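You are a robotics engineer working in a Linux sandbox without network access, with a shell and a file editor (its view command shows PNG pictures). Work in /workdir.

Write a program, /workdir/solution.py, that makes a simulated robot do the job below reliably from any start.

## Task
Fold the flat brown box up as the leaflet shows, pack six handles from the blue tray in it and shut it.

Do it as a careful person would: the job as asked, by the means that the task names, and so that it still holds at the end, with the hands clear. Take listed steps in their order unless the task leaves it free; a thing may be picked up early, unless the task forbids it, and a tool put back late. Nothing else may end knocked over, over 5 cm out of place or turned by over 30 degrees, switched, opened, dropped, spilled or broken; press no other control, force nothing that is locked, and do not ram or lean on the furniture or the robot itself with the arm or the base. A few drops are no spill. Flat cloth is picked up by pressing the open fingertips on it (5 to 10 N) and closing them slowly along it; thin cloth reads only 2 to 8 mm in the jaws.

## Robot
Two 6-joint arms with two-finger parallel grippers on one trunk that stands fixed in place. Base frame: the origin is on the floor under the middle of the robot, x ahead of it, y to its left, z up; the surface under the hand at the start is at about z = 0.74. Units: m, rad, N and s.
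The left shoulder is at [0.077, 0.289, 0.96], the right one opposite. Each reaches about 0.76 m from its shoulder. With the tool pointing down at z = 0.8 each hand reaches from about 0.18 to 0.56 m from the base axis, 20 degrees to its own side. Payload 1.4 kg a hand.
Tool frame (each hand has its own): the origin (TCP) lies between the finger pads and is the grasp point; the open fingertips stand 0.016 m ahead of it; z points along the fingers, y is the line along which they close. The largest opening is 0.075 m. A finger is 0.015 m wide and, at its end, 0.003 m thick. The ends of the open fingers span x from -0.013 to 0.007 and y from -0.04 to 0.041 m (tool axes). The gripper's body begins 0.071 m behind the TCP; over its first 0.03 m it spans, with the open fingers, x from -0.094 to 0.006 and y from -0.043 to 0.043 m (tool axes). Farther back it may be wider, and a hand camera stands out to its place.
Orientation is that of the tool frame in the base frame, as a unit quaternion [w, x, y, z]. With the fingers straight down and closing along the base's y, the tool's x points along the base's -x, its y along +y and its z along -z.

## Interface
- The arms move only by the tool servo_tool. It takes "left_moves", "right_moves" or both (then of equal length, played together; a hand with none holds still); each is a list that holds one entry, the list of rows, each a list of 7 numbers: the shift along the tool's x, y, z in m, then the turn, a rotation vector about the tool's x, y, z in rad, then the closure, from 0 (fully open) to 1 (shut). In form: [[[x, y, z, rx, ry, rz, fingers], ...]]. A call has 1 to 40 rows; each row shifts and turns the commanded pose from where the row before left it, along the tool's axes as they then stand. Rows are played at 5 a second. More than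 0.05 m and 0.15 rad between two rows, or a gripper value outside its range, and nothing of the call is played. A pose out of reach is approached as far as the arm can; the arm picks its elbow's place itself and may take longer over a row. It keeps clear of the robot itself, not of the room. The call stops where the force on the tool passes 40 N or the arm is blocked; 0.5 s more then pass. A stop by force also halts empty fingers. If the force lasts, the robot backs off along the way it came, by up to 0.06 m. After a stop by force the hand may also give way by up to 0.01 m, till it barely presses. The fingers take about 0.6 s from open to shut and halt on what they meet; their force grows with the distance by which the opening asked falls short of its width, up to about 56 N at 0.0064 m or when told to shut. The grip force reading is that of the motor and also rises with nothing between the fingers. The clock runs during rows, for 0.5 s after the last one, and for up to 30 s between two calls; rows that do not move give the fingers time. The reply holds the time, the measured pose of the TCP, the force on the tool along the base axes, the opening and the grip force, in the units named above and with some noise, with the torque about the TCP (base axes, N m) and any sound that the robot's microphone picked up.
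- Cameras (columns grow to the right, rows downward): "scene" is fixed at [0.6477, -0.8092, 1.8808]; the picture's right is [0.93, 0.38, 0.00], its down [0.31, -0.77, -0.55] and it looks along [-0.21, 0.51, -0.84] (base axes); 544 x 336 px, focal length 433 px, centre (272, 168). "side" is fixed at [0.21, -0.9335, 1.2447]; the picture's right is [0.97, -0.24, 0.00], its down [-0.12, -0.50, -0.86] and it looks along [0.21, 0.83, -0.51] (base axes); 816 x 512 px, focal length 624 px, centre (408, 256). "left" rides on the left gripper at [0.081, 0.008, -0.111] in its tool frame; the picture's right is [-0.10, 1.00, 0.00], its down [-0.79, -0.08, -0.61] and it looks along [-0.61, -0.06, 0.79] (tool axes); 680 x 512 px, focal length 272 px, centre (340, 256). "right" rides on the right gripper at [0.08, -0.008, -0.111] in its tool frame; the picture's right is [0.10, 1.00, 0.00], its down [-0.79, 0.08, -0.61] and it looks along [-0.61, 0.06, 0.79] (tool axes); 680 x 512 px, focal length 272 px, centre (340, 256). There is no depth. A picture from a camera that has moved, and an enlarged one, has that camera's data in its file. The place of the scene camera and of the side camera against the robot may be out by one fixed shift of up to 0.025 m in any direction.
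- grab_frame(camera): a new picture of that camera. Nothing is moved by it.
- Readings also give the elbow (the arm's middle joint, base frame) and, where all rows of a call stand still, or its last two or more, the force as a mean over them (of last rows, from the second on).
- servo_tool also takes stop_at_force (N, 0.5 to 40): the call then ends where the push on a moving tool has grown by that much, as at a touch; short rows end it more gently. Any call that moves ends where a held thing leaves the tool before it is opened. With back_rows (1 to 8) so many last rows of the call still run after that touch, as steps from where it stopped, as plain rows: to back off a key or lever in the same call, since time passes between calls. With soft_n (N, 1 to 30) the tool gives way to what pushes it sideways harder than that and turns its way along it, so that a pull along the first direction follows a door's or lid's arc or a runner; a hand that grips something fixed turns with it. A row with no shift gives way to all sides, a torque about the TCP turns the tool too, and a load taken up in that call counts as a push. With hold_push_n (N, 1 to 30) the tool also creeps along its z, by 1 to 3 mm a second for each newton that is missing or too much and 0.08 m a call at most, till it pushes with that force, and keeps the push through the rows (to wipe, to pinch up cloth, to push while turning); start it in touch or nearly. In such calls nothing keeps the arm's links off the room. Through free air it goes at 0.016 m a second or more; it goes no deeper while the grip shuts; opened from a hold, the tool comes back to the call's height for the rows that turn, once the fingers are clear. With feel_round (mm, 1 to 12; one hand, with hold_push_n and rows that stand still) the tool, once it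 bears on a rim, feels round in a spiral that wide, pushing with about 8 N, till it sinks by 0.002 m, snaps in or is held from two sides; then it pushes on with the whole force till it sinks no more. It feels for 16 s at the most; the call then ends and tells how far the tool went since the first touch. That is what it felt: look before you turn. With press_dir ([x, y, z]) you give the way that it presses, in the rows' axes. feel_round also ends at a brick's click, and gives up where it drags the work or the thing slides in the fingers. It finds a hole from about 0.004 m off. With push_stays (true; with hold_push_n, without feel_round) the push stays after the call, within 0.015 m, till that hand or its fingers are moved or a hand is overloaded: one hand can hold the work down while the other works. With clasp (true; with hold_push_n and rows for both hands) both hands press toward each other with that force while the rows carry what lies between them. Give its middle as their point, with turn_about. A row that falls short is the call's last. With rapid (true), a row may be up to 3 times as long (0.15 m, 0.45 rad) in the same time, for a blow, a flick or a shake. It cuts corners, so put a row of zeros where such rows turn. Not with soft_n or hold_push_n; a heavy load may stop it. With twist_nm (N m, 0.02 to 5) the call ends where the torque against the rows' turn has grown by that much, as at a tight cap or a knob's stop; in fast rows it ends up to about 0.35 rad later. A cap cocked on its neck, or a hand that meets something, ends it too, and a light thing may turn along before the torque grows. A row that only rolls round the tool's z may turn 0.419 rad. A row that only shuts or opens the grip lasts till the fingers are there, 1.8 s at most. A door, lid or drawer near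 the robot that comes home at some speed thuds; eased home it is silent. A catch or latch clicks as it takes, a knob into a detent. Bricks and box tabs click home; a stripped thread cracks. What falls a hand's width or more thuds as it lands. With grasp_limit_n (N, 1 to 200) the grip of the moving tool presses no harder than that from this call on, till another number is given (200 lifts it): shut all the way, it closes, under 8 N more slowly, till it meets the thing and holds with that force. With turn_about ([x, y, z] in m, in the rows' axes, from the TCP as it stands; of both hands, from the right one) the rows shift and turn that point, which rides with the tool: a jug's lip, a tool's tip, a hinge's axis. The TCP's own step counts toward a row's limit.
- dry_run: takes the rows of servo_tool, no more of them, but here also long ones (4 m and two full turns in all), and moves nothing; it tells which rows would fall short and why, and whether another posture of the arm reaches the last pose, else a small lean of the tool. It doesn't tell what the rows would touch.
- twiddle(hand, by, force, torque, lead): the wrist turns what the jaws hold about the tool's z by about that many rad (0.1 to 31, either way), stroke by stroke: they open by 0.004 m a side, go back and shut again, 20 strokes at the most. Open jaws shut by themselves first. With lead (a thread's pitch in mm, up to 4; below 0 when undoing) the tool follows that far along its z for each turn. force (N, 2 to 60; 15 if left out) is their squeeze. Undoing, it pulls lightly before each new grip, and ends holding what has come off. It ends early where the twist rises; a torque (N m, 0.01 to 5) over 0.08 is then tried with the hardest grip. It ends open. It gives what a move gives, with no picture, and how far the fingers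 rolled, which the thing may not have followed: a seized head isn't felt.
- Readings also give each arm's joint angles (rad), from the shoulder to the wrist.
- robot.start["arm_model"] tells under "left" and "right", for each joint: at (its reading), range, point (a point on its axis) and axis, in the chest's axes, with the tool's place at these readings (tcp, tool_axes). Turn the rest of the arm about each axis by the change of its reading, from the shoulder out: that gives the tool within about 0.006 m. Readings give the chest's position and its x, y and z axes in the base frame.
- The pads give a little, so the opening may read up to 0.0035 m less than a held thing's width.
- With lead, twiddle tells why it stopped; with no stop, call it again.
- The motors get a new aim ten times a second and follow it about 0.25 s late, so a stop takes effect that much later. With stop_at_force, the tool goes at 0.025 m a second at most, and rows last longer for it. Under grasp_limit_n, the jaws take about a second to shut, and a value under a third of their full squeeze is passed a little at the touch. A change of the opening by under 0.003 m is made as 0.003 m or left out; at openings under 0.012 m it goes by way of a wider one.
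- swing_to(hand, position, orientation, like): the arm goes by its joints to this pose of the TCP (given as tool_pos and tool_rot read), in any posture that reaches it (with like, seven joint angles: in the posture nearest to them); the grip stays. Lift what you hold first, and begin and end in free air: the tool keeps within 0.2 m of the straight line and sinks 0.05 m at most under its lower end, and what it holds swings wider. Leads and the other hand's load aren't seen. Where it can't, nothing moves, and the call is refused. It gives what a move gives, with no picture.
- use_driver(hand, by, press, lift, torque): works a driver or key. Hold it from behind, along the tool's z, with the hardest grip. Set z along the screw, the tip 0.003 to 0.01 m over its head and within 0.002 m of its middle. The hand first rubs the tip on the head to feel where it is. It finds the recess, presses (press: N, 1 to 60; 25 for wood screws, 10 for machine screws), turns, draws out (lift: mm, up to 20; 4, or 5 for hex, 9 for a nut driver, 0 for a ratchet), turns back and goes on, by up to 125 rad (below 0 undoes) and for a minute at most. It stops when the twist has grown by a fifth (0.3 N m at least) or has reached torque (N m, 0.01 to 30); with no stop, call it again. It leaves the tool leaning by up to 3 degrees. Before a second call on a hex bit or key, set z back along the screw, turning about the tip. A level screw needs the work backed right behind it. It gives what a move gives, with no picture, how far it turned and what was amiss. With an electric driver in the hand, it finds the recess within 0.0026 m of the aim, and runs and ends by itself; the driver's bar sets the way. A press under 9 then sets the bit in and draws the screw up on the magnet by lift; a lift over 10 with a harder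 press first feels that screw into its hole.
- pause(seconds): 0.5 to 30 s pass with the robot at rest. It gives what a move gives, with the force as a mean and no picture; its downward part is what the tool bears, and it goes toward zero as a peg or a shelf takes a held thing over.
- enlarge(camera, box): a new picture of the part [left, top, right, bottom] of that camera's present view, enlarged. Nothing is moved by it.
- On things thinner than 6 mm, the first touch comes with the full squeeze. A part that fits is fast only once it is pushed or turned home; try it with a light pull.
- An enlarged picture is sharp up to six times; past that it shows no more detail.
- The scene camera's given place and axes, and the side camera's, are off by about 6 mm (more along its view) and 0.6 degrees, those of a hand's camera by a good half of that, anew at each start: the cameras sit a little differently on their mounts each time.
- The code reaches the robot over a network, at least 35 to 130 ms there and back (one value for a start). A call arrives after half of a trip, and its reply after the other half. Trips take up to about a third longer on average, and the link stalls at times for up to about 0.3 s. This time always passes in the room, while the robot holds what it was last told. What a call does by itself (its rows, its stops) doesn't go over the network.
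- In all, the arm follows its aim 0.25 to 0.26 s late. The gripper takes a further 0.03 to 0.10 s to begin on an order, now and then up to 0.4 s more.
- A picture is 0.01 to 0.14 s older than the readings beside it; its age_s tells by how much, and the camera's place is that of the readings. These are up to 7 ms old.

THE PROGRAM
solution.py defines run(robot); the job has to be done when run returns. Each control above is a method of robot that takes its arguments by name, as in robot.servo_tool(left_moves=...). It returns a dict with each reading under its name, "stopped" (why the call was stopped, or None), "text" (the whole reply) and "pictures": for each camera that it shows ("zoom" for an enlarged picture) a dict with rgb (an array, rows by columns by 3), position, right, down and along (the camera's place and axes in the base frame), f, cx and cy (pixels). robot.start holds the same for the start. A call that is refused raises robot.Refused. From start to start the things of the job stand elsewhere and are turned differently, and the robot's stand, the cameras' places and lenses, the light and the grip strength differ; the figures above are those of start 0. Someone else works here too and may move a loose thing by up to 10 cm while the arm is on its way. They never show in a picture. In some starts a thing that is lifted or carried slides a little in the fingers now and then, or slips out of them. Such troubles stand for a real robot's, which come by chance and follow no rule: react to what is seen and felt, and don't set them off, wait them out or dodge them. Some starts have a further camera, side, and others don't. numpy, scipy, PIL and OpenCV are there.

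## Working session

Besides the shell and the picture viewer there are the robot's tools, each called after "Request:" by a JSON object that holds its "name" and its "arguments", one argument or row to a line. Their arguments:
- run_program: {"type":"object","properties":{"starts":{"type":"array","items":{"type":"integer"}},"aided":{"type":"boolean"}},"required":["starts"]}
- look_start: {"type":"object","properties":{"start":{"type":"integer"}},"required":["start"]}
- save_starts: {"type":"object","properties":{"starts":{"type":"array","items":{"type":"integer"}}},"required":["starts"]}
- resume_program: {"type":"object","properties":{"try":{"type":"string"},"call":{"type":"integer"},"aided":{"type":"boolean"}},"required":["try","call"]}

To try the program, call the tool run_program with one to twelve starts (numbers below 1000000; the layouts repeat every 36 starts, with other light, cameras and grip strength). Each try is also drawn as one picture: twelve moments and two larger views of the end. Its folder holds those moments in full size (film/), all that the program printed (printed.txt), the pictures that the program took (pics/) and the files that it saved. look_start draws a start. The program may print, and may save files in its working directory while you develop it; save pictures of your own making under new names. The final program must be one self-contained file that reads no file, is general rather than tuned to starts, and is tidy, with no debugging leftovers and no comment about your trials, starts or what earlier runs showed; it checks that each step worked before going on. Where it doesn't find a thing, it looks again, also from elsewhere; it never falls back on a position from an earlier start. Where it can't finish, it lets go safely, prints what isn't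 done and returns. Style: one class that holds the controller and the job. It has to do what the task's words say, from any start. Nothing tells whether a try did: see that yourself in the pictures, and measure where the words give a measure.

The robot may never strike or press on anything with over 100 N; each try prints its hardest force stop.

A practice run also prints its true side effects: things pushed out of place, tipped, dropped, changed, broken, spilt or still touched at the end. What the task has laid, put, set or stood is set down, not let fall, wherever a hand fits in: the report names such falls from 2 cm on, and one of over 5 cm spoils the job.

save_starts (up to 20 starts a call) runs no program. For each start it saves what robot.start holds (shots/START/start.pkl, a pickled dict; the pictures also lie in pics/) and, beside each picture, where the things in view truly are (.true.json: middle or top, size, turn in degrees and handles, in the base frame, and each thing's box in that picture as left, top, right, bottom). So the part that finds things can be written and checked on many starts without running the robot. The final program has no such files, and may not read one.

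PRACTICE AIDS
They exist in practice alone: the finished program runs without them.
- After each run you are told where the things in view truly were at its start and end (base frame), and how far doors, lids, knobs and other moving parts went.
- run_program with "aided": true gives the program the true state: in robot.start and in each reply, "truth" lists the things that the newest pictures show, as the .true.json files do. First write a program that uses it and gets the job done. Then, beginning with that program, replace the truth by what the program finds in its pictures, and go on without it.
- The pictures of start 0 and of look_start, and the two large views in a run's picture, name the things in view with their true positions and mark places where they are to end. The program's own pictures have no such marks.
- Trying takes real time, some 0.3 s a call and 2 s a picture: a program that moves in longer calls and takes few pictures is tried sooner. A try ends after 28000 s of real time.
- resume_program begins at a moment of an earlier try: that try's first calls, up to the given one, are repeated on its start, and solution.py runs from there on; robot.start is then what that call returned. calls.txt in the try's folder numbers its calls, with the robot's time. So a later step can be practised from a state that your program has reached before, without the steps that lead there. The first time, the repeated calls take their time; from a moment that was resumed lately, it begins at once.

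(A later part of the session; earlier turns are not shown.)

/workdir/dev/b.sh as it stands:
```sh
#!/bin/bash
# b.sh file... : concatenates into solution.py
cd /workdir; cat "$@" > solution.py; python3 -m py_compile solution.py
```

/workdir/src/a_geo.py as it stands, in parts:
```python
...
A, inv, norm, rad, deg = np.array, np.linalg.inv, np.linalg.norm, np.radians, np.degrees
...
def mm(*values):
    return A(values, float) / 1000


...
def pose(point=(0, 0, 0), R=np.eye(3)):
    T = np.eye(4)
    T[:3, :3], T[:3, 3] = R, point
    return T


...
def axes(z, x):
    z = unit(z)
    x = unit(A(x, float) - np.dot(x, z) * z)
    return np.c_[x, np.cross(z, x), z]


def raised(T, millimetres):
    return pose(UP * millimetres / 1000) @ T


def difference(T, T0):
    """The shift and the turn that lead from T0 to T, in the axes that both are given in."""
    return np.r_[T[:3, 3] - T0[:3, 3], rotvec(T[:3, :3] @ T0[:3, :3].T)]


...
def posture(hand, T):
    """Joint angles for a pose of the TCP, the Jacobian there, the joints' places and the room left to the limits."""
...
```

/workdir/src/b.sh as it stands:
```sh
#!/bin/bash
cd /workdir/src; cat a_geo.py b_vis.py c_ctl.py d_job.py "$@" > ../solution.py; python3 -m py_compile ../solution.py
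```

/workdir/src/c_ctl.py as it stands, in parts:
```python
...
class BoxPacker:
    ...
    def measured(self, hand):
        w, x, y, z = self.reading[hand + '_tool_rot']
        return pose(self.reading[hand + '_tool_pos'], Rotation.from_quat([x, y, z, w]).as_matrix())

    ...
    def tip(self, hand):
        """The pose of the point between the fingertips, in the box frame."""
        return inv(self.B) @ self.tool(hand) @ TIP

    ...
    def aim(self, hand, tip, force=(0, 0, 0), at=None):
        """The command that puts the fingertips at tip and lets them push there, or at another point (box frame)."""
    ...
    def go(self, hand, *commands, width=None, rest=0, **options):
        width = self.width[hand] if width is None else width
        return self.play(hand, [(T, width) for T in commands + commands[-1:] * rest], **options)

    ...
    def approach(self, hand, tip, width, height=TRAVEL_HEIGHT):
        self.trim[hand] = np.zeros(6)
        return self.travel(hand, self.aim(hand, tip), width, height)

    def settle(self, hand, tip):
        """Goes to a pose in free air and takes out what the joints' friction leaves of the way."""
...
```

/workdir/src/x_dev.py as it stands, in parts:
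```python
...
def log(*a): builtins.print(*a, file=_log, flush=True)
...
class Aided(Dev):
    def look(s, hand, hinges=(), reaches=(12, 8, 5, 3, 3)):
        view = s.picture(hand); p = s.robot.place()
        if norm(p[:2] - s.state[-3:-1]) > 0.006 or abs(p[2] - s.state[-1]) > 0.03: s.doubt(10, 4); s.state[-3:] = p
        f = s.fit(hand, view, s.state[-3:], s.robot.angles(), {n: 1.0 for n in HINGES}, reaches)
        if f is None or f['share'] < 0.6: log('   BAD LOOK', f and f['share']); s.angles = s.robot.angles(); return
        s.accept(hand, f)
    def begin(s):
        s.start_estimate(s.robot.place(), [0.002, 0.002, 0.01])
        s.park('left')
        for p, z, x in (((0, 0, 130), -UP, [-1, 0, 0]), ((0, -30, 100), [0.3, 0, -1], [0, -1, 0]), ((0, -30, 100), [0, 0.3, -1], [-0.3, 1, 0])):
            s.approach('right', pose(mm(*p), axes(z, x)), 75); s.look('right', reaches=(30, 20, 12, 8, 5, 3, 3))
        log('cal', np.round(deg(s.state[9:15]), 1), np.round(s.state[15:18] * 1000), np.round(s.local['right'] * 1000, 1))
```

Request:
{"name": "run_program", "arguments": {
  "starts": [5,0],
  "aided": true
}}

```text
start 5: the program crashed; ended at 202 s after 108 calls; force stops 0; side effects: none; picture: runs/025_start5/film.png
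truly, at the start (base frame, m): flat brown box middle [0.43, -0.17, 0.741], turned 180.0 degrees; handle middle [0.514, 0.126, 0.757], turned -80.0 degrees; flat brown box inside top [0.43, -0.172, 0.743], turned 180.0 degrees; handle middle [0.333, 0.162, 0.757], turned -74.0 degrees; handle middle [0.499, 0.197, 0.757], turned -70.0 degrees; handle middle [0.416, 0.179, 0.757], turned -81.0 degrees; handle middle [0.431, 0.109, 0.757], turned -73.0 degrees; handle middle [0.348, 0.091, 0.757], turned -84.0 degrees; flat brown box right front ear middle [0.32, -0.067, 0.741], turned to -0.0 degrees (shut 90.0, open 0.0); flat brown box right side middle [0.319, -0.17, 0.741], turned to 0.0 degrees (shut 90.0, open 0.0); flat brown box front wall middle [0.43, -0.069, 0.741], turned to -0.0 degrees (shut 90.0, open 0.0); flat brown box wall top middle [0.43, -0.042, 0.741], turned to -0.0 degrees (shut 90.0, open 0.0); flat brown box inner wall middle [0.43, -0.015, 0.741], turned to 0.0 degrees (shut 90.0, open 0.0); flat brown box right back ear middle [0.319, -0.27, 0.741], turned to 0.0 degrees (shut 90.0, open 0.0); flat brown box back wall middle [0.43, -0.271, 0.741], turned to -0.0 degrees (shut 90.0, open 0.0); flat brown box left front ear middle [0.541, -0.068, 0.741], turned to -0.0 degrees (shut 90.0, open 0.0)
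truly, at the end (base frame, m): flat brown box middle [0.297, -0.184, 0.741], turned -179.0 degrees; handle middle [0.514, 0.126, 0.757], turned -80.0 degrees; flat brown box inside top [0.297, -0.186, 0.743], turned -179.0 degrees; handle middle [0.333, 0.162, 0.757], turned -74.0 degrees; handle middle [0.499, 0.197, 0.757], turned -70.0 degrees; handle middle [0.416, 0.179, 0.757], turned -81.0 degrees; handle middle [0.431, 0.109, 0.757], turned -73.0 degrees; handle middle [0.348, 0.091, 0.757], turned -84.0 degrees; flat brown box left side middle [0.387, -0.182, 0.765], turned to 79.7 degrees (shut 90.0, open 0.0); flat brown box left back ear middle [0.39, -0.282, 0.765], turned to -0.9 degrees (shut 90.0, open 0.0); flat brown box left front ear middle [0.385, -0.08, 0.765], turned to -0.9 degrees (shut 90.0, open 0.0); flat brown box front wall middle [0.294, -0.084, 0.742], turned to 0.2 degrees (shut 90.0, open 0.0); flat brown box back wall middle [0.299, -0.285, 0.741], turned to -0.0 degrees (shut 90.0, open 0.0); flat brown box wall top middle [0.293, -0.056, 0.742], turned to -0.1 degrees (shut 90.0, open 0.0); flat brown box inner wall middle [0.293, -0.029, 0.742], turned to -0.0 degrees (shut 90.0, open 0.0); flat brown box right side middle [0.186, -0.187, 0.742], turned to 0.2 degrees (shut 90.0, open 0.0)
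truly, parts that move: flat brown box right front ear turns from 90 (shut) to 0 (open) degrees: -0 at the start, -0 to -0 on the way, -0 at the end; flat brown box right side turns from 90 (shut) to 0 (open) degrees: 0 at the start, 0 to 0.2 on the way, 0.2 at the end; flat brown box front wall turns from 90 (shut) to 0 (open) degrees: -0 at the start, -0 to 0.5 on the way, 0.2 at the end; flat brown box wall top turns from 90 (shut) to 0 (open) degrees: -0 at the start, -0.1 to -0 on the way, -0.1 at the end; flat brown box inner wall turns from 90 (shut) to 0 (open) degrees: 0 at the start, 0 to 0 on the way, -0 at the end; flat brown box right back ear turns from 90 (shut) to 0 (open) degrees: 0 at the start, 0 to 0 on the way, 0 at the end; flat brown box back wall turns from 90 (shut) to 0 (open) degrees: -0 at the start, -0 to 0.4 on the way, -0 at the end; flat brown box left front ear turns from 90 (shut) to 0 (open) degrees: -0 at the start, -3.8 to -0 on the way, -0.9 at the end
Traceback (most recent call last):
  File "solution.py", line 791, in run
    d.fold_flap('right', side + ' side', [side + ' side'], 48, 87, (0, -40, 40))
    ~~~~~~~~~~~^^^^^^^^^^^^^^^^^^^^^^^^^^^^^^^^^^^^^^^^^^^^^^^^^^^^^^^^^^^^^^^^^
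  File "solution.py", line 627, in fold_flap
    raise Unfinished('the %s would not stay up' % name)
<run_path>.Unfinished: the far side would not stay up

start 0: the program crashed; ended at 181 s after 106 calls; force stops 3, the hardest at 47 N; side effects: flat box is still touched; picture: runs/025_start0/film.png
truly, at the start (base frame, m): flat brown box middle [0.385, -0.231, 0.741], turned -180.0 degrees; handle middle [0.368, 0.07, 0.757], turned 73.0 degrees; flat brown box inside top [0.385, -0.233, 0.743], turned -180.0 degrees; handle middle [0.399, 0.135, 0.757], turned 63.0 degrees; handle middle [0.445, 0.034, 0.757], turned 62.0 degrees; handle middle [0.476, 0.099, 0.757], turned 70.0 degrees; handle middle [0.553, 0.063, 0.757], turned 59.0 degrees; handle middle [0.522, -0.002, 0.757], turned 69.0 degrees; flat brown box right front ear middle [0.274, -0.13, 0.741], turned to -0.0 degrees (shut 90.0, open 0.0); flat brown box front wall middle [0.384, -0.131, 0.741], turned to -0.0 degrees (shut 90.0, open 0.0); flat brown box wall top middle [0.384, -0.103, 0.741], turned to -0.0 degrees (shut 90.0, open 0.0); flat brown box inner wall middle [0.384, -0.076, 0.741], turned to 0.0 degrees (shut 90.0, open 0.0); flat brown box right side middle [0.274, -0.232, 0.741], turned to 0.0 degrees (shut 90.0, open 0.0); blue tray middle [0.46, 0.066, 0.746], turned 65.0 degrees; flat brown box left front ear middle [0.495, -0.128, 0.741], turned to -0.0 degrees (shut 90.0, open 0.0); flat brown box right back ear middle [0.275, -0.332, 0.741], turned to 0.0 degrees (shut 90.0, open 0.0)
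truly, at the end (base frame, m): flat brown box middle [0.246, -0.256, 0.741], turned -172.0 degrees; handle middle [0.368, 0.07, 0.757], turned 73.0 degrees; flat brown box inside top [0.246, -0.258, 0.743], turned -172.0 degrees; handle middle [0.399, 0.135, 0.757], turned 63.0 degrees; handle middle [0.445, 0.034, 0.757], turned 62.0 degrees; handle middle [0.476, 0.099, 0.757], turned 70.0 degrees; handle middle [0.553, 0.063, 0.757], turned 59.0 degrees; handle middle [0.522, -0.002, 0.757], turned 69.0 degrees; flat brown box left side middle [0.349, -0.242, 0.758], turned to 44.4 degrees (shut 90.0, open 0.0); flat brown box left front ear middle [0.335, -0.141, 0.758], turned to 0.0 degrees (shut 90.0, open 0.0); flat brown box front wall middle [0.232, -0.156, 0.742], turned to 0.3 degrees (shut 90.0, open 0.0); flat brown box wall top middle [0.229, -0.129, 0.742], turned to 0.0 degrees (shut 90.0, open 0.0); flat brown box left back ear middle [0.362, -0.341, 0.758], turned to 0.0 degrees (shut 90.0, open 0.0); flat brown box inner wall middle [0.225, -0.102, 0.742], turned to 0.0 degrees (shut 90.0, open 0.0); flat brown box back wall middle [0.259, -0.356, 0.742], turned to 0.1 degrees (shut 90.0, open 0.0); flat brown box right side middle [0.136, -0.271, 0.742], turned to 0.2 degrees (shut 90.0, open 0.0)
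truly, parts that move: flat brown box right front ear turns from 90 (shut) to 0 (open) degrees: -0 at the start, -0 to -0 on the way, -0 at the end; flat brown box front wall turns from 90 (shut) to 0 (open) degrees: -0 at the start, -0 to 0.8 on the way, 0.3 at the end; flat brown box wall top turns from 90 (shut) to 0 (open) degrees: -0 at the start, -0 to -0 on the way, 0 at the end; flat brown box inner wall turns from 90 (shut) to 0 (open) degrees: 0 at the start, 0 to 0 on the way, 0 at the end; flat brown box right side turns from 90 (shut) to 0 (open) degrees: 0 at the start, 0 to 0.2 on the way, 0.2 at the end; flat brown box left front ear turns from 90 (shut) to 0 (open) degrees: -0 at the start, -0 to -0 on the way, 0 at the end; flat brown box right back ear turns from 90 (shut) to 0 (open) degrees: 0 at the start, 0 to 0 on the way, 0 at the end; flat brown box left side turns from 90 (shut) to 0 (open) degrees: 0 at the start, 0 to 93.8 on the way, 44.4 at the end
Traceback (most recent call last):
  File "solution.py", line 791, in run
    d.fold_flap('right', side + ' side', [side + ' side'], 48, 87, (0, -40, 40))
    ~~~~~~~~~~~^^^^^^^^^^^^^^^^^^^^^^^^^^^^^^^^^^^^^^^^^^^^^^^^^^^^^^^^^^^^^^^^^
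  File "solution.py", line 627, in fold_flap
    raise Unfinished('the %s would not stay up' % name)
<run_path>.Unfinished: the far side would not stay up
```

```bash
cd /workdir; cat runs/025_start5/log.txt | head -60; echo; head -30 runs/025_start0/log.txt
```

```text
cal [-0.  -1.6  2.1 -1.7  0.4 -0.2] [ 1.  0. -0.] [ 0.3 -0.2  0.2  0.5 -2.6  0.9]
   choose right (0, 1, 0) room 0.28 free 341
planted r t22 far side [70 -4 -1|144 -3 -5] F -5 -1 21 gap 74.4 g 0 
shut    r t23 far side slack -2.8 [73 -2 -2|136 -2 -5] F -0 -0 18 gap 63.2 g 5 
   NOTE 13 stopped in row 8 (right hand): the arm was blocked (hand on something outside); the commanded pose is now the measured one
rolled  r t26 far side fold 38 [77 1 5|128 1 29] F 1 -1 -0 gap 56.8 g 0 
off     r t28 far side [62 1 57|136 2 69] F 1 0 -0 gap 75.2 g 0 box 429 -170 0 t0 fs=12
   choose right (0, 1, 0) room 0.29 free 340
planted r t35 far side [64 -4 -0|139 -3 -5] F -5 -1 19 gap 74.4 g 0 
shut    r t36 far side slack -3.2 [70 -2 -2|135 -0 -5] F -1 -0 20 gap 65.2 g 2 
   NOTE 23 stopped in row 8 (right hand): the arm was blocked (hand on something outside); the commanded pose is now the measured one
rolled  r t39 far side fold 69 [74 -0 6|116 -0 37] F -2 -2 1 gap 52.0 g 0 
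   NOTE 24 stopped in row 11 (right hand): the arm was blocked (hand on something outside); the commanded pose is now the measured one
over    r t48 far side top 118 [65 -3 4|85 -3 18] F -1 -2 2 gap 24.8 g 0 box 421 -172 0 t0 fs=23
off     r t51 far side [69 0 55|142 1 72] F -6 -1 0 gap 75.2 g 0 box 421 -172 0 t0 fs=23
   choose right (0, 1, 0) room 0.29 free 338
planted r t59 far side [63 -3 0|138 -2 -4] F -5 -1 20 gap 74.4 g 0 
shut    r t60 far side slack -2.2 [68 -1 -1|134 -1 -4] F 1 1 20 gap 66.4 g 4 
   NOTE 37 stopped in row 8 (right hand): the arm was blocked (hand on something outside); the commanded pose is now the measured one
rolled  r t63 far side fold 86 [76 1 9|113 1 36] F -0 0 0 gap 46.0 g 0 
   NOTE 38 stopped in row 11 (right hand): the arm was blocked (hand on something outside); the commanded pose is now the measured one
over    r t72 far side top 118 [58 -3 4|81 -3 20] F -2 -1 3 gap 27.2 g 0 box 404 -176 2 t0 fs=33
off     r t75 far side [74 0 53|146 0 70] F 1 0 0 gap 74.4 g 0 box 404 -176 2 t0 fs=33
   choose right (0, 1, 0) room 0.31 free 337
planted r t81 far side [59 -2 1|133 -1 -3] F -5 -1 20 gap 74.0 g 0 
shut    r t83 far side slack -2.8 [63 -1 -0|129 -0 -3] F 2 0 20 gap 66.0 g 5 
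   NOTE 50 stopped in row 8 (right hand): the arm was blocked (hand on something outside); the commanded pose is now the measured one
rolled  r t85 far side fold 107 [71 2 11|99 1 33] F 1 -1 3 gap 36.0 g 1 
   NOTE 51 stopped in row 12 (right hand): the arm was blocked (hand on something outside); the commanded pose is now the measured one
over    r t104 far side top 128 [64 0 18|85 0 34] F -1 -1 3 gap 26.8 g 5 box 371 -177 1 t0 fs=49
off     r t107 far side [78 -2 47|151 -0 62] F -3 -1 -1 gap 75.2 g 0 box 371 -176 1 t0 fs=47
   choose right (0, 1, 0) room 0.28 free 319
planted r t113 far side [54 -2 1|127 -1 15] F -0 -1 21 gap 74.4 g 0 
shut    r t114 far side slack -4.0 [51 -1 -0|115 -1 11] F 1 -0 20 gap 64.8 g 1 
   NOTE 63 stopped in row 8 (right hand): the arm was blocked (hand on something outside); the commanded pose is now the measured one
rolled  r t117 far side fold 83 [65 3 9|106 2 35] F 0 0 1 gap 48.8 g 1 
   NOTE 64 stopped in row 11 (right hand): the arm was blocked (hand on something outside); the commanded pose is now the measured one
over    r t126 far side top 128 [68 -1 16|90 -1 31] F 0 -1 3 gap 26.8 g 2 box 339 -180 1 t0 fs=39
off     r t129 far side [74 -1 48|145 0 70] F 0 -0 0 gap 74.4 g 0 box 338 -180 2 t0 fs=38
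   choose right (0, 1, 0) room 0.27 free 326
planted r t135 far side [56 -1 2|129 -1 -2] F -7 -0 20 gap 74.0 g 0 
shut    r t136 far side slack -3.3 [60 0 1|126 1 -2] F -2 0 21 gap 65.6 g 2 
   NOTE 76 stopped in row 8 (right hand): the arm was blocked (hand on something outside); the commanded pose is now the measured one
rolled  r t139 far side fold 107 [72 4 12|100 3 34] F 2 -0 4 gap 36.0 g 1 
over    r t152 far side top 134 [35 -7 -2|69 -6 20] F -2 -2 31 gap 40.4 g 27 box 296 -184 1 t0 fs=50
   BAD LOOK 0.5070624518214472
off     r t155 far side [79 -4 49|153 -1 63] F -1 -0 0 gap 75.2 g 0 box 295 -184 1 t0 fs=46
   choose right (0, -1, 0) room 0.50 free 300
planted r t166 far side [130 1 17|57 1 2] F 0 1 23 gap 74.4 g 0 
shut    r t168 far side slack -3.6 [119 0 13|55 1 1] F 1 1 22 gap 65.2 g 1 
rolled  r t170 far side fold 81 [97 -2 27|53 -2 1] F 1 -0 22 gap 51.2 g 0 
over    r t177 far side top 126 [76 -1 14|55 -1 1] F 2 -1 22 gap 25.6 g 0 box 296 -184 1 t0 fs=116
off     r t180 far side [124 1 84|54 1 57] F -0 -0 -0 gap 75.2 g 0 box 296 -184 1 t0 fs=66
   choose right (0, -1, 0) room 0.47 free 297
planted r t186 far side [117 1 17|45 1 2] F 0 -0 20 gap 74.4 g 0 
shut    r t188 far side slack -4.0 [107 1 14|44 1 2] F 2 -1 20 gap 64.0 g 0 
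rolled  r t191 far side fold 104 [77 -2 22|40 -2 1] F 2 3 21 gap 42.8 g 0 
over    r t199 far side top 149 [64 -2 15|41 -2 1] F 0 0 23 gap 26.4 g 2 box 297 -184 1 t0 fs=136 ffe=-4 fbe=-4
off     r t202 far side [112 0 87|42 -0 60] F 1 2 -1 gap 74.8 g 0 box 297 -184 1 t0 fs=80

cal [ 0.2 -1.4  2.2  2.5 -3.1 -0.7] [19. 10. -2.] [ 0.2 -0.3 -0.2 -0.5  0.2  3.6]
   choose right (0, 1, 0) room 0.41 free 383
planted r t21 far side [71 -5 -2|145 -5 -5] F -2 0 18 gap 74.5 g 0 
shut    r t22 far side slack -3.6 [71 -4 -2|134 -3 -5] F 1 0 18 gap 62.4 g 0 
rolled  r t24 far side fold 39 [64 -4 -2|115 -4 20] F 4 -1 18 gap 55.4 g 0 
off     r t27 far side [70 2 63|143 3 78] F -4 0 0 gap 75.1 g 0 box 383 -232 0 t0 fs=11
   choose right (0, 1, 0) room 0.41 free 384
planted r t32 far side [67 -3 -1|141 -2 -5] F -5 0 19 gap 74.5 g 0 
shut    r t34 far side slack -3.5 [70 -2 -2|135 -2 -5] F -1 1 19 gap 64.8 g 0 
   NOTE 22 stopped in row 8 (right hand): the arm was blocked (hand on something outside); the commanded pose is now the measured one
rolled  r t36 far side fold 67 [74 1 6|115 1 36] F 0 -0 2 gap 51.6 g 0 
   NOTE 23 stopped in row 11 (right hand): the arm was blocked (hand on something outside); the commanded pose is now the measured one
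over    r t45 far side top 118 [63 -4 6|83 -4 20] F -0 1 1 gap 24.6 g 0 box 366 -237 1 t0 fs=23
off     r t48 far side [72 0 50|145 -0 66] F -1 -1 0 gap 75.1 g 0 box 365 -237 1 t0 fs=23
   choose right (0, 1, 0) room 0.44 free 386
planted r t53 far side [64 -2 -0|138 -2 -4] F -4 -1 19 gap 74.5 g 0 
shut    r t54 far side slack -3.5 [68 -2 -1|133 -2 -4] F 2 -0 19 gap 65.1 g 1 
   NOTE 34 stopped in row 8 (right hand): the arm was blocked (hand on something outside); the commanded pose is now the measured one
rolled  r t57 far side fold 86 [72 -0 6|108 -0 33] F 0 -1 2 gap 45.6 g 0 
   NOTE 35 stopped in row 11 (right hand): the arm was blocked (hand on something outside); the commanded pose is now the measured one
over    r t66 far side top 118 [61 -3 6|83 -3 21] F -0 -1 2 gap 27.0 g 0 box 343 -242 2 t0 fs=30
off     r t69 far side [74 0 53|148 -1 68] F -2 1 0 gap 75.1 g 0 box 340 -243 3 t0 fs=30
   choose right (0, 1, 0) room 0.40 free 383
planted r t74 far side [61 -2 0|136 -2 -4] F -4 -0 20 gap 74.5 g 0 
shut    r t75 far side slack -3.2 [65 -1 -1|130 -1 -4] F 1 0 19 gap 65.6 g 5 
   NOTE 46 stopped in row 8 (right hand): the arm was blocked (hand on something outside); the commanded pose is now the measured one
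rolled  r t78 far side fold 101 [75 1 10|105 1 34] F 2 0 2 gap 38.3 g 0 
over    r t86 far side top 124 [44 -5 -3|77 -5 19] F 1 -0 27 gap 39.7 g 27 box 306 -246 4 t0 fs=37
off     r t89 far side [81 -3 53|154 -5 69] F -1 0 0 gap 74.5 g 0 box 305 -246 4 t0 fs=34
   choose right (0, 1, 0) room 0.25 free 376
```

```bash
cd /workdir/src && cat > e2.py <<'E'
def run(robot):
    d = Aided(robot); d.begin(); h='right'
    for z in ([0,0,-1],[.7,0,-1],[0,.7,-1],[-.5,0,-1]):
        T = pose(mm(0,0,2.8+3*(z[0]!=0 or z[1]!=0)), axes(z,[0,1,0] if z[1]==0 else [-1,0,0]))
        d.approach(h, raised(T,15), 0); d.look(h); d.settle(h, raised(T,9))
        if z[0]==0 and z[1]==0:
            for dz in (5,3,2,1,0,-1,-2,-4,-6,-9):
                d.go(h, d.aim(h, raised(T,dz)), rest=2); log(dz, 'z %.1f'%(d.tip(h)[2,3]*1000), d.reading['right_mean force'])
        for P in (8,12,15,18,21,24,28,33):
            C = d.aim(h,T,[0,0,-P]); ok = d.go(h, C, rest=1)
            D = difference(C, d.measured(h)); dq = posture(h,C)['q']-posture(h,d.measured(h))['q']
            log(z,P,ok,'D %.0f mm %.3f rad'%(norm(D[:3])*1000,norm(D[3:])),'dq',np.round(dq,3),'tip',np.round(d.tip(h)[:3,3]*1000,1),d.reading['right_wrist_force'])
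            if not ok: break
        if not ok and z[0]>0:
            d.go(h, d.aim(h, raised(T,9)))
            log('through', d.go(h, d.aim(h,T), *[d.aim(h,T,[0,0,-26])]*15, d.aim(h,T,[0,0,-8])))
            log('hold_push', d.go(h, d.aim(h,T,[0,0,-24]), rest=4, hold_push_n=20, press_dir=[0,0,1]), np.round(d.tip(h)[:3,3]*1000,1), d.reading['right_wrist_force'])
        d.go(h, d.aim(h,T), d.aim(h, raised(T,40)))
E
./b.sh x_dev.py e2.py
```

```text
(no output)
```

Request:
{"name": "run_program", "arguments": {
  "starts": [5],
  "aided": true
}}

```text
start 5: the program ran to its end; ended at 97 s after 70 calls; force stops 0; side effects: none; picture: runs/026_start5/film.png
truly, at the start (base frame, m): flat brown box middle [0.43, -0.17, 0.741], turned 180.0 degrees; handle middle [0.514, 0.126, 0.757], turned -80.0 degrees; flat brown box inside top [0.43, -0.172, 0.743], turned 180.0 degrees; handle middle [0.333, 0.162, 0.757], turned -74.0 degrees; handle middle [0.499, 0.197, 0.757], turned -70.0 degrees; handle middle [0.416, 0.179, 0.757], turned -81.0 degrees; handle middle [0.431, 0.109, 0.757], turned -73.0 degrees; handle middle [0.348, 0.091, 0.757], turned -84.0 degrees; flat brown box right front ear middle [0.32, -0.067, 0.741], turned to -0.0 degrees (shut 90.0, open 0.0); flat brown box right side middle [0.319, -0.17, 0.741], turned to 0.0 degrees (shut 90.0, open 0.0); flat brown box front wall middle [0.43, -0.069, 0.741], turned to -0.0 degrees (shut 90.0, open 0.0); flat brown box wall top middle [0.43, -0.042, 0.741], turned to -0.0 degrees (shut 90.0, open 0.0); flat brown box inner wall middle [0.43, -0.015, 0.741], turned to 0.0 degrees (shut 90.0, open 0.0); flat brown box right back ear middle [0.319, -0.27, 0.741],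 turned to 0.0 degrees (shut 90.0, open 0.0); flat brown box back wall middle [0.43, -0.271, 0.741], turned to -0.0 degrees (shut 90.0, open 0.0); flat brown box left front ear middle [0.541, -0.068, 0.741], turned to -0.0 degrees (shut 90.0, open 0.0)
truly, at the end (base frame, m): flat brown box middle [0.427, -0.17, 0.741], turned -180.0 degrees; handle middle [0.514, 0.126, 0.757], turned -80.0 degrees; flat brown box inside top [0.427, -0.171, 0.743], turned -180.0 degrees; handle middle [0.333, 0.162, 0.757], turned -74.0 degrees; handle middle [0.499, 0.197, 0.757], turned -70.0 degrees; handle middle [0.416, 0.179, 0.757], turned -81.0 degrees; handle middle [0.431, 0.109, 0.757], turned -73.0 degrees; handle middle [0.348, 0.091, 0.757], turned -84.0 degrees; flat brown box front wall middle [0.427, -0.069, 0.742], turned to 0.2 degrees (shut 90.0, open 0.0); flat brown box back wall middle [0.427, -0.271, 0.742], turned to 0.2 degrees (shut 90.0, open 0.0); flat brown box left side middle [0.538, -0.169, 0.742], turned to 0.1 degrees (shut 90.0, open 0.0); flat brown box right side middle [0.316, -0.17, 0.742], turned to 0.1 degrees (shut 90.0, open 0.0); flat brown box wall top middle [0.426, -0.042, 0.742], turned to -0.0 degrees (shut 90.0, open 0.0); flat brown box left front ear middle [0.537, -0.067, 0.742], turned to -0.0 degrees (shut 90.0, open 0.0); flat brown box left back ear middle [0.538, -0.27, 0.742], turned to 0.1 degrees (shut 90.0, open 0.0); flat brown box inner wall middle [0.426, -0.015, 0.742], turned to -0.0 degrees (shut 90.0, open 0.0)
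truly, parts that move: flat brown box right front ear turns from 90 (shut) to 0 (open) degrees: -0 at the start, -0 to -0 on the way, -0 at the end; flat brown box right side turns from 90 (shut) to 0 (open) degrees: 0 at the start, 0 to 0.1 on the way, 0.1 at the end; flat brown box front wall turns from 90 (shut) to 0 (open) degrees: -0 at the start, -0 to 0.2 on the way, 0.2 at the end; flat brown box wall top turns from 90 (shut) to 0 (open) degrees: -0 at the start, -0 to -0 on the way, -0 at the end; flat brown box inner wall turns from 90 (shut) to 0 (open) degrees: 0 at the start, 0 to 0 on the way, -0 at the end; flat brown box right back ear turns from 90 (shut) to 0 (open) degrees: 0 at the start, 0 to 0.1 on the way, 0.1 at the end; flat brown box back wall turns from 90 (shut) to 0 (open) degrees: -0 at the start, -0 to 0.4 on the way, 0.2 at the end; flat brown box left front ear turns from 90 (shut) to 0 (open) degrees: -0 at the start, -0 to -0 on the way, -0 at the end
```

```bash
cd /workdir; cat runs/026_start5/log.txt
```

```text
cal [ 0.  -1.6  2.1 -1.7  0.4 -0.2] [ 1.  0. -0.] [ 0.3 -0.3  0.1 -0.2 -1.9  1.7]
5 z 8.6 [-2.03, -0.1, 1.12]
3 z 6.4 [-1.46, -0.37, 0.83]
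2 z 6.4 [-0.51, 0.37, 0.88]
1 z 5.4 [-1.68, -0.05, 0.69]
0 z 5.4 [-0.53, -0.01, 0.33]
-1 z 3.5 [0.07, -0.24, 0.46]
-2 z 3.1 [-0.4, 0.08, 0.65]
-4 z 2.9 [-0.09, 0.3, 3.08]
-6 z 2.9 [-0.33, 0.06, 3.18]
-9 z 2.7 [-1.35, -0.16, 5.0]
[0, 0, -1] 8 True D 26 mm 0.075 rad dq [-0.001  0.036  0.019  0.012 -0.032 -0.004] tip [ 0.8 -0.1  2.2] [1.0, 0.8, 8.9]
[0, 0, -1] 12 True D 39 mm 0.109 rad dq [-0.     0.054  0.029  0.015 -0.048 -0.   ] tip [ 0.3 -0.5  1.9] [-0.7, 1.1, 10.6]
[0, 0, -1] 15 True D 48 mm 0.137 rad dq [-0.001  0.068  0.034  0.021 -0.061 -0.001] tip [-0.2 -0.4  1.4] [0.7, 0.6, 14.4]
[0, 0, -1] 18 True D 57 mm 0.162 rad dq [-0.002  0.08   0.043  0.022 -0.073 -0.002] tip [-0.3 -0.3  1.1] [1.4, 0.1, 17.2]
[0, 0, -1] 21 True D 66 mm 0.188 rad dq [-0.     0.094  0.05   0.024 -0.085 -0.001] tip [-0.7 -1.   0.8] [0.9, 0.6, 20.0]
[0, 0, -1] 24 True D 74 mm 0.209 rad dq [-0.002  0.106  0.054  0.025 -0.097 -0.002] tip [-2.7 -1.1 -0.4] [-0.1, 0.8, 21.7]
[0, 0, -1] 28 True D 85 mm 0.246 rad dq [-0.001  0.126  0.058  0.033 -0.114 -0.001] tip [-3.7 -1.8 -0.9] [0.8, 0.6, 25.2]
[0, 0, -1] 33 True D 96 mm 0.283 rad dq [-0.001  0.142  0.063  0.045 -0.133 -0.001] tip [-6.5 -2.9 -4.9] [0.4, 0.7, 29.3]
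[0.7, 0, -1] 8 True D 47 mm 0.157 rad dq [ 0.005  0.052  0.007  0.093 -0.006 -0.015] tip [-10.1  -4.5   1.7] [-6.3, -1.2, 18.0]
[0.7, 0, -1] 12 True D 72 mm 0.241 rad dq [ 0.002  0.071  0.02   0.145 -0.009 -0.025] tip [-12.5  -3.9   0.2] [-9.1, -3.2, 21.0]
[0.7, 0, -1] 15 True D 93 mm 0.309 rad dq [-0.     0.086  0.03   0.185 -0.008 -0.034] tip [-13.1  -4.    0.1] [-6.1, -3.6, 22.8]
[0.7, 0, -1] 18 True D 109 mm 0.372 rad dq [-0.002  0.092  0.036  0.233 -0.008 -0.042] tip [-15.4  -4.7  -2.9] [-4.4, -4.1, 23.6]
[0.7, 0, -1] 21 True D 125 mm 0.424 rad dq [ 0.001  0.104  0.049  0.26  -0.013 -0.047] tip [-18.6  -6.4  -5.7] [-4.4, -2.6, 23.6]
[0.7, 0, -1] 24 True D 145 mm 0.495 rad dq [-0.001  0.116  0.055  0.309 -0.015 -0.056] tip [-19.6  -6.   -6.3] [-5.5, -2.7, 27.7]
   NOTE 40 stopped in row 2 (right hand): the arm was blocked (hand on something outside); the commanded pose is now the measured one
[0.7, 0, -1] 28 False D 187 mm 0.663 rad dq [ 0.002  0.136  0.06   0.447 -0.024 -0.077] tip [-6.6 -1.9  3.4] [0.2, -0.1, 2.9]
through True
   NOTE 43 stopped in row 7 (right hand): the arm was blocked (hand on something outside); the commanded pose is now the measured one
hold_push False [-11.1  -2.6   3.3] [0.3, 0.3, 2.2]
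[0, 0.7, -1] 8 True D 23 mm 0.058 rad dq [ 0.005  0.027  0.03  -0.04  -0.055 -0.009] tip [-1.3 -5.3  1.8] [-1.1, -0.3, 7.8]
[0, 0.7, -1] 12 True D 36 mm 0.098 rad dq [ 0.006  0.044  0.037 -0.054 -0.093 -0.02 ] tip [-1.3 -6.3  1.1] [-0.5, 0.3, 11.3]
[0, 0.7, -1] 15 True D 46 mm 0.128 rad dq [ 0.003  0.057  0.043 -0.065 -0.124 -0.026] tip [-1.6 -5.9  0.7] [-0.5, 0.0, 14.3]
[0, 0.7, -1] 18 True D 56 mm 0.161 rad dq [ 0.003  0.069  0.049 -0.074 -0.156 -0.034] tip [-1.6 -5.7  0.2] [1.7, -0.8, 16.3]
[0, 0.7, -1] 21 True D 65 mm 0.192 rad dq [ 0.004  0.078  0.06  -0.091 -0.186 -0.041] tip [-1.7 -6.5 -0.4] [-0.8, -0.2, 19.4]
[0, 0.7, -1] 24 True D 74 mm 0.224 rad dq [ 0.004  0.091  0.065 -0.101 -0.216 -0.049] tip [-1.7 -6.5 -0.8] [-1.2, 0.0, 22.6]
[0, 0.7, -1] 28 True D 87 mm 0.264 rad dq [ 0.004  0.109  0.072 -0.115 -0.254 -0.059] tip [-1.9 -7.3 -1.3] [-1.4, -0.1, 26.1]
[0, 0.7, -1] 33 True D 101 mm 0.320 rad dq [ 0.007  0.131  0.078 -0.131 -0.308 -0.07 ] tip [-2.4 -8.6 -1.9] [-0.9, 0.8, 30.6]
   NOTE 58 right hand out of reach, approached as far as the arm can: row 16 (row 16: joint 4 at its end (1 is at the shoulder); short by 0.002 m and 0.052 rad)
[-0.5, 0, -1] 8 True D 23 mm 0.032 rad dq [ 0.004  0.033  0.018 -0.069 -0.023  0.014] tip [ 4.4 -3.4  2.5] [0.1, -1.1, 7.5]
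[-0.5, 0, -1] 12 True D 35 mm 0.062 rad dq [ 0.004  0.042  0.036 -0.117 -0.043  0.023] tip [ 5.1 -3.2  1.4] [-1.1, -0.3, 10.8]
[-0.5, 0, -1] 15 True D 45 mm 0.083 rad dq [ 0.004  0.053  0.044 -0.151 -0.058  0.027] tip [ 5.2 -3.3  0.9] [-0.6, -0.6, 14.4]
[-0.5, 0, -1] 18 True D 54 mm 0.101 rad dq [ 0.004  0.072  0.039 -0.174 -0.072  0.033] tip [ 5.5 -3.4  0.6] [1.5, -0.2, 17.5]
[-0.5, 0, -1] 21 True D 64 mm 0.121 rad dq [ 0.003  0.086  0.042 -0.203 -0.087  0.038] tip [ 5.6 -3.5  0.1] [0.6, -0.5, 19.1]
[-0.5, 0, -1] 24 True D 74 mm 0.145 rad dq [ 0.002  0.092  0.059 -0.246 -0.101  0.043] tip [ 5.4 -3.4 -0.1] [-1.4, -1.8, 22.0]
[-0.5, 0, -1] 28 True D 86 mm 0.170 rad dq [ 0.002  0.115  0.055 -0.278 -0.121  0.052] tip [ 5.7 -3.6 -0.9] [-0.1, -2.3, 26.9]
[-0.5, 0, -1] 33 True D 101 mm 0.206 rad dq [ 0.002  0.132  0.073 -0.338 -0.144  0.059] tip [ 6.2 -3.8 -1.5] [-1.3, -0.5, 31.1]
```

```bash
cd /workdir/src && cat > e2.py <<'E'
def run(robot):
    d = Aided(robot); d.begin(); h='right'
    def rep(tag,C,ok):
        D = difference(C, d.measured(h)); dq = posture(h,C)['q']-posture(h,d.measured(h))['q']
        log(tag,ok,'D %.0f mm %.3f rad'%(norm(D[:3])*1000,norm(D[3:])),'dq',np.round(dq,2),'tip',np.round(d.tip(h)[:3,3]*1000),d.reading['right_wrist_force'])
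    for z in ([.7,0,-1],[.4,0,-1]):
        T = pose(mm(0,0,4), axes(z,[0,1,0]))
        d.approach(h, raised(T,15), 0); d.look(h)
        def touch(): d.go(h, d.aim(h,T), d.aim(h,raised(T,15))); d.go(h, d.aim(h,raised(T,-4)), rest=1)
        touch()
        for P in np.arange(6,36,2):
            C = d.aim(h,T,[0,0,-P]); ok = d.go(h, C, rest=1)
            if P>=18: rep('ramp %d'%P,C,ok)
            if not ok: break
        for P in (14,17,20,23,26):
            touch(); C = d.aim(h,T,[0,0,-P]); ok = d.go(h, C, rest=1); rep('jump %d'%P,C,ok)
            if not ok: break
        touch()
    d.go(h, d.aim(h, raised(T,40)))
E
./b.sh x_dev.py e2.py
```

```text
(no output)
```

Request:
{"name": "run_program", "arguments": {
  "starts": [5],
  "aided": true
}}

```text
start 5: the program ran to its end; ended at 83 s after 62 calls; force stops 0; side effects: none; picture: runs/027_start5/film.png
truly, at the start (base frame, m): flat brown box middle [0.43, -0.17, 0.741], turned 180.0 degrees; handle middle [0.514, 0.126, 0.757], turned -80.0 degrees; flat brown box inside top [0.43, -0.172, 0.743], turned 180.0 degrees; handle middle [0.333, 0.162, 0.757], turned -74.0 degrees; handle middle [0.499, 0.197, 0.757], turned -70.0 degrees; handle middle [0.416, 0.179, 0.757], turned -81.0 degrees; handle middle [0.431, 0.109, 0.757], turned -73.0 degrees; handle middle [0.348, 0.091, 0.757], turned -84.0 degrees; flat brown box right front ear middle [0.32, -0.067, 0.741], turned to -0.0 degrees (shut 90.0, open 0.0); flat brown box right side middle [0.319, -0.17, 0.741], turned to 0.0 degrees (shut 90.0, open 0.0); flat brown box front wall middle [0.43, -0.069, 0.741], turned to -0.0 degrees (shut 90.0, open 0.0); flat brown box wall top middle [0.43, -0.042, 0.741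], turned to -0.0 degrees (shut 90.0, open 0.0); flat brown box inner wall middle [0.43, -0.015, 0.741], turned to 0.0 degrees (shut 90.0, open 0.0); flat brown box right back ear middle [0.319, -0.27, 0.741], turned to 0.0 degrees (shut 90.0, open 0.0); flat brown box back wall middle [0.43, -0.271, 0.741], turned to -0.0 degrees (shut 90.0, open 0.0); flat brown box left front ear middle [0.541, -0.068, 0.741], turned to -0.0 degrees (shut 90.0, open 0.0)
truly, at the end (base frame, m): flat brown box middle [0.473, -0.153, 0.741], turned 176.0 degrees; handle middle [0.514, 0.126, 0.757], turned -80.0 degrees; flat brown box inside top [0.473, -0.155, 0.743], turned 176.0 degrees; handle middle [0.333, 0.162, 0.757], turned -74.0 degrees; handle middle [0.499, 0.197, 0.757], turned -70.0 degrees; handle middle [0.416, 0.179, 0.757], turned -81.0 degrees; handle middle [0.431, 0.109, 0.757], turned -73.0 degrees; handle middle [0.348, 0.091, 0.757], turned -84.0 degrees; flat brown box right side middle [0.362, -0.145, 0.742], turned to 0.3 degrees (shut 90.0, open 0.0); flat brown box back wall middle [0.465, -0.254, 0.742], turned to 0.0 degrees (shut 90.0, open 0.0); flat brown box right back ear middle [0.355, -0.245, 0.742], turned to 0.2 degrees (shut 90.0, open 0.0); flat brown box front wall middle [0.48, -0.053, 0.742], turned to 0.1 degrees (shut 90.0, open 0.0); flat brown box right front ear middle [0.37, -0.043, 0.742], turned to -0.0 degrees (shut 90.0, open 0.0); flat brown box left side middle [0.583, -0.162, 0.742], turned to 0.3 degrees (shut 90.0, open 0.0); flat brown box wall top middle [0.482, -0.025, 0.742], turned to 0.0 degrees (shut 90.0, open 0.0); flat brown box left back ear middle [0.575, -0.262, 0.742], turned to 0.2 degrees (shut 90.0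, open 0.0)
truly, parts that move: flat brown box right front ear turns from 90 (shut) to 0 (open) degrees: -0 at the start, -0 to -0 on the way, -0 at the end; flat brown box right side turns from 90 (shut) to 0 (open) degrees: 0 at the start, 0 to 0.3 on the way, 0.3 at the end; flat brown box front wall turns from 90 (shut) to 0 (open) degrees: -0 at the start, -0 to 0.1 on the way, 0.1 at the end; flat brown box wall top turns from 90 (shut) to 0 (open) degrees: -0 at the start, -0 to -0 on the way, 0 at the end; flat brown box inner wall turns from 90 (shut) to 0 (open) degrees: 0 at the start, 0 to 0 on the way, 0 at the end; flat brown box right back ear turns from 90 (shut) to 0 (open) degrees: 0 at the start, 0 to 0.2 on the way, 0.2 at the end; flat brown box back wall turns from 90 (shut) to 0 (open) degrees: -0 at the start, -0 to 0.1 on the way, 0 at the end; flat brown box left front ear turns from 90 (shut) to 0 (open) degrees: -0 at the start, -0 to -0 on the way, -0 at the end
```

```bash
cd /workdir; cat runs/027_start5/log.txt
```

```text
cal [-0.  -1.6  2.1 -1.7  0.4 -0.2] [ 1.  0. -1.] [ 0.3 -0.3  0.1  1.3 -2.1 -0. ]
   NOTE 17 stopped in row 2 (right hand): the arm was blocked (hand on something outside); the commanded pose is now the measured one
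jump 14 True D 89 mm 0.295 rad dq [-0.01  0.07  0.03  0.18 -0.   -0.03] tip [-9. -2. -1.] [-0.7, -0.5, 15.1]
   NOTE 23 stopped in row 4 (right hand): the arm was blocked (hand on something outside); the commanded pose is now the measured one
jump 17 False D 123 mm 0.419 rad dq [-0.    0.09  0.05  0.27 -0.02 -0.05] tip [1. 2. 7.] [-0.5, 1.3, 0.3]
ramp 18 True D 90 mm 0.274 rad dq [-0.    0.09  0.05  0.12 -0.03 -0.02] tip [-17.  -6.  -2.] [-1.5, -0.7, 22.4]
ramp 20 True D 99 mm 0.303 rad dq [ 0.    0.1   0.06  0.14 -0.03 -0.02] tip [-18.  -7.  -5.] [-1.6, -0.7, 23.9]
ramp 22 True D 108 mm 0.339 rad dq [ 0.    0.1   0.06  0.17 -0.04 -0.02] tip [-19.  -8.  -7.] [-1.6, -0.4, 24.1]
ramp 24 True D 118 mm 0.375 rad dq [-0.    0.11  0.07  0.19 -0.04 -0.03] tip [-19.  -7.  -7.] [0.3, 0.1, 25.7]
ramp 26 True D 129 mm 0.411 rad dq [ 0.    0.12  0.08  0.21 -0.04 -0.03] tip [-19.  -9.  -7.] [-0.3, -0.2, 27.9]
ramp 28 True D 140 mm 0.449 rad dq [ 0.    0.13  0.08  0.23 -0.05 -0.03] tip [-20.  -9.  -8.] [0.8, 0.2, 28.5]
ramp 30 True D 150 mm 0.489 rad dq [ 0.01  0.14  0.08  0.25 -0.05 -0.04] tip [-20.  -9.  -8.] [1.0, 1.2, 30.8]
ramp 32 True D 160 mm 0.523 rad dq [-0.    0.15  0.09  0.27 -0.05 -0.04] tip [-21.  -8.  -8.] [-0.3, 0.4, 32.7]
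   NOTE 44 stopped in row 2 (right hand): the arm was blocked (hand on something outside); the commanded pose is now the measured one
ramp 34 False D 187 mm 0.624 rad dq [ 0.    0.18  0.09  0.34 -0.07 -0.05] tip [-9. -2.  2.] [-2.2, -0.4, 4.1]
jump 14 True D 69 mm 0.202 rad dq [ 0.    0.07  0.05  0.08 -0.02 -0.01] tip [-14.  -5.  -1.] [-1.1, 0.1, 18.9]
jump 17 True D 84 mm 0.246 rad dq [-0.    0.09  0.06  0.1  -0.02 -0.02] tip [-17.  -6.  -2.] [-0.9, -1.8, 21.3]
jump 20 True D 98 mm 0.307 rad dq [ 0.    0.1   0.05  0.15 -0.03 -0.02] tip [-18.  -7.  -5.] [-2.1, -1.5, 22.8]
jump 23 True D 112 mm 0.348 rad dq [ 0.    0.11  0.07  0.16 -0.04 -0.02] tip [-20. -10.  -6.] [0.5, 0.7, 23.3]
jump 26 True D 128 mm 0.403 rad dq [ 0.01  0.12  0.08  0.19 -0.05 -0.02] tip [-20.  -9.  -7.] [-0.7, 0.2, 28.1]
```

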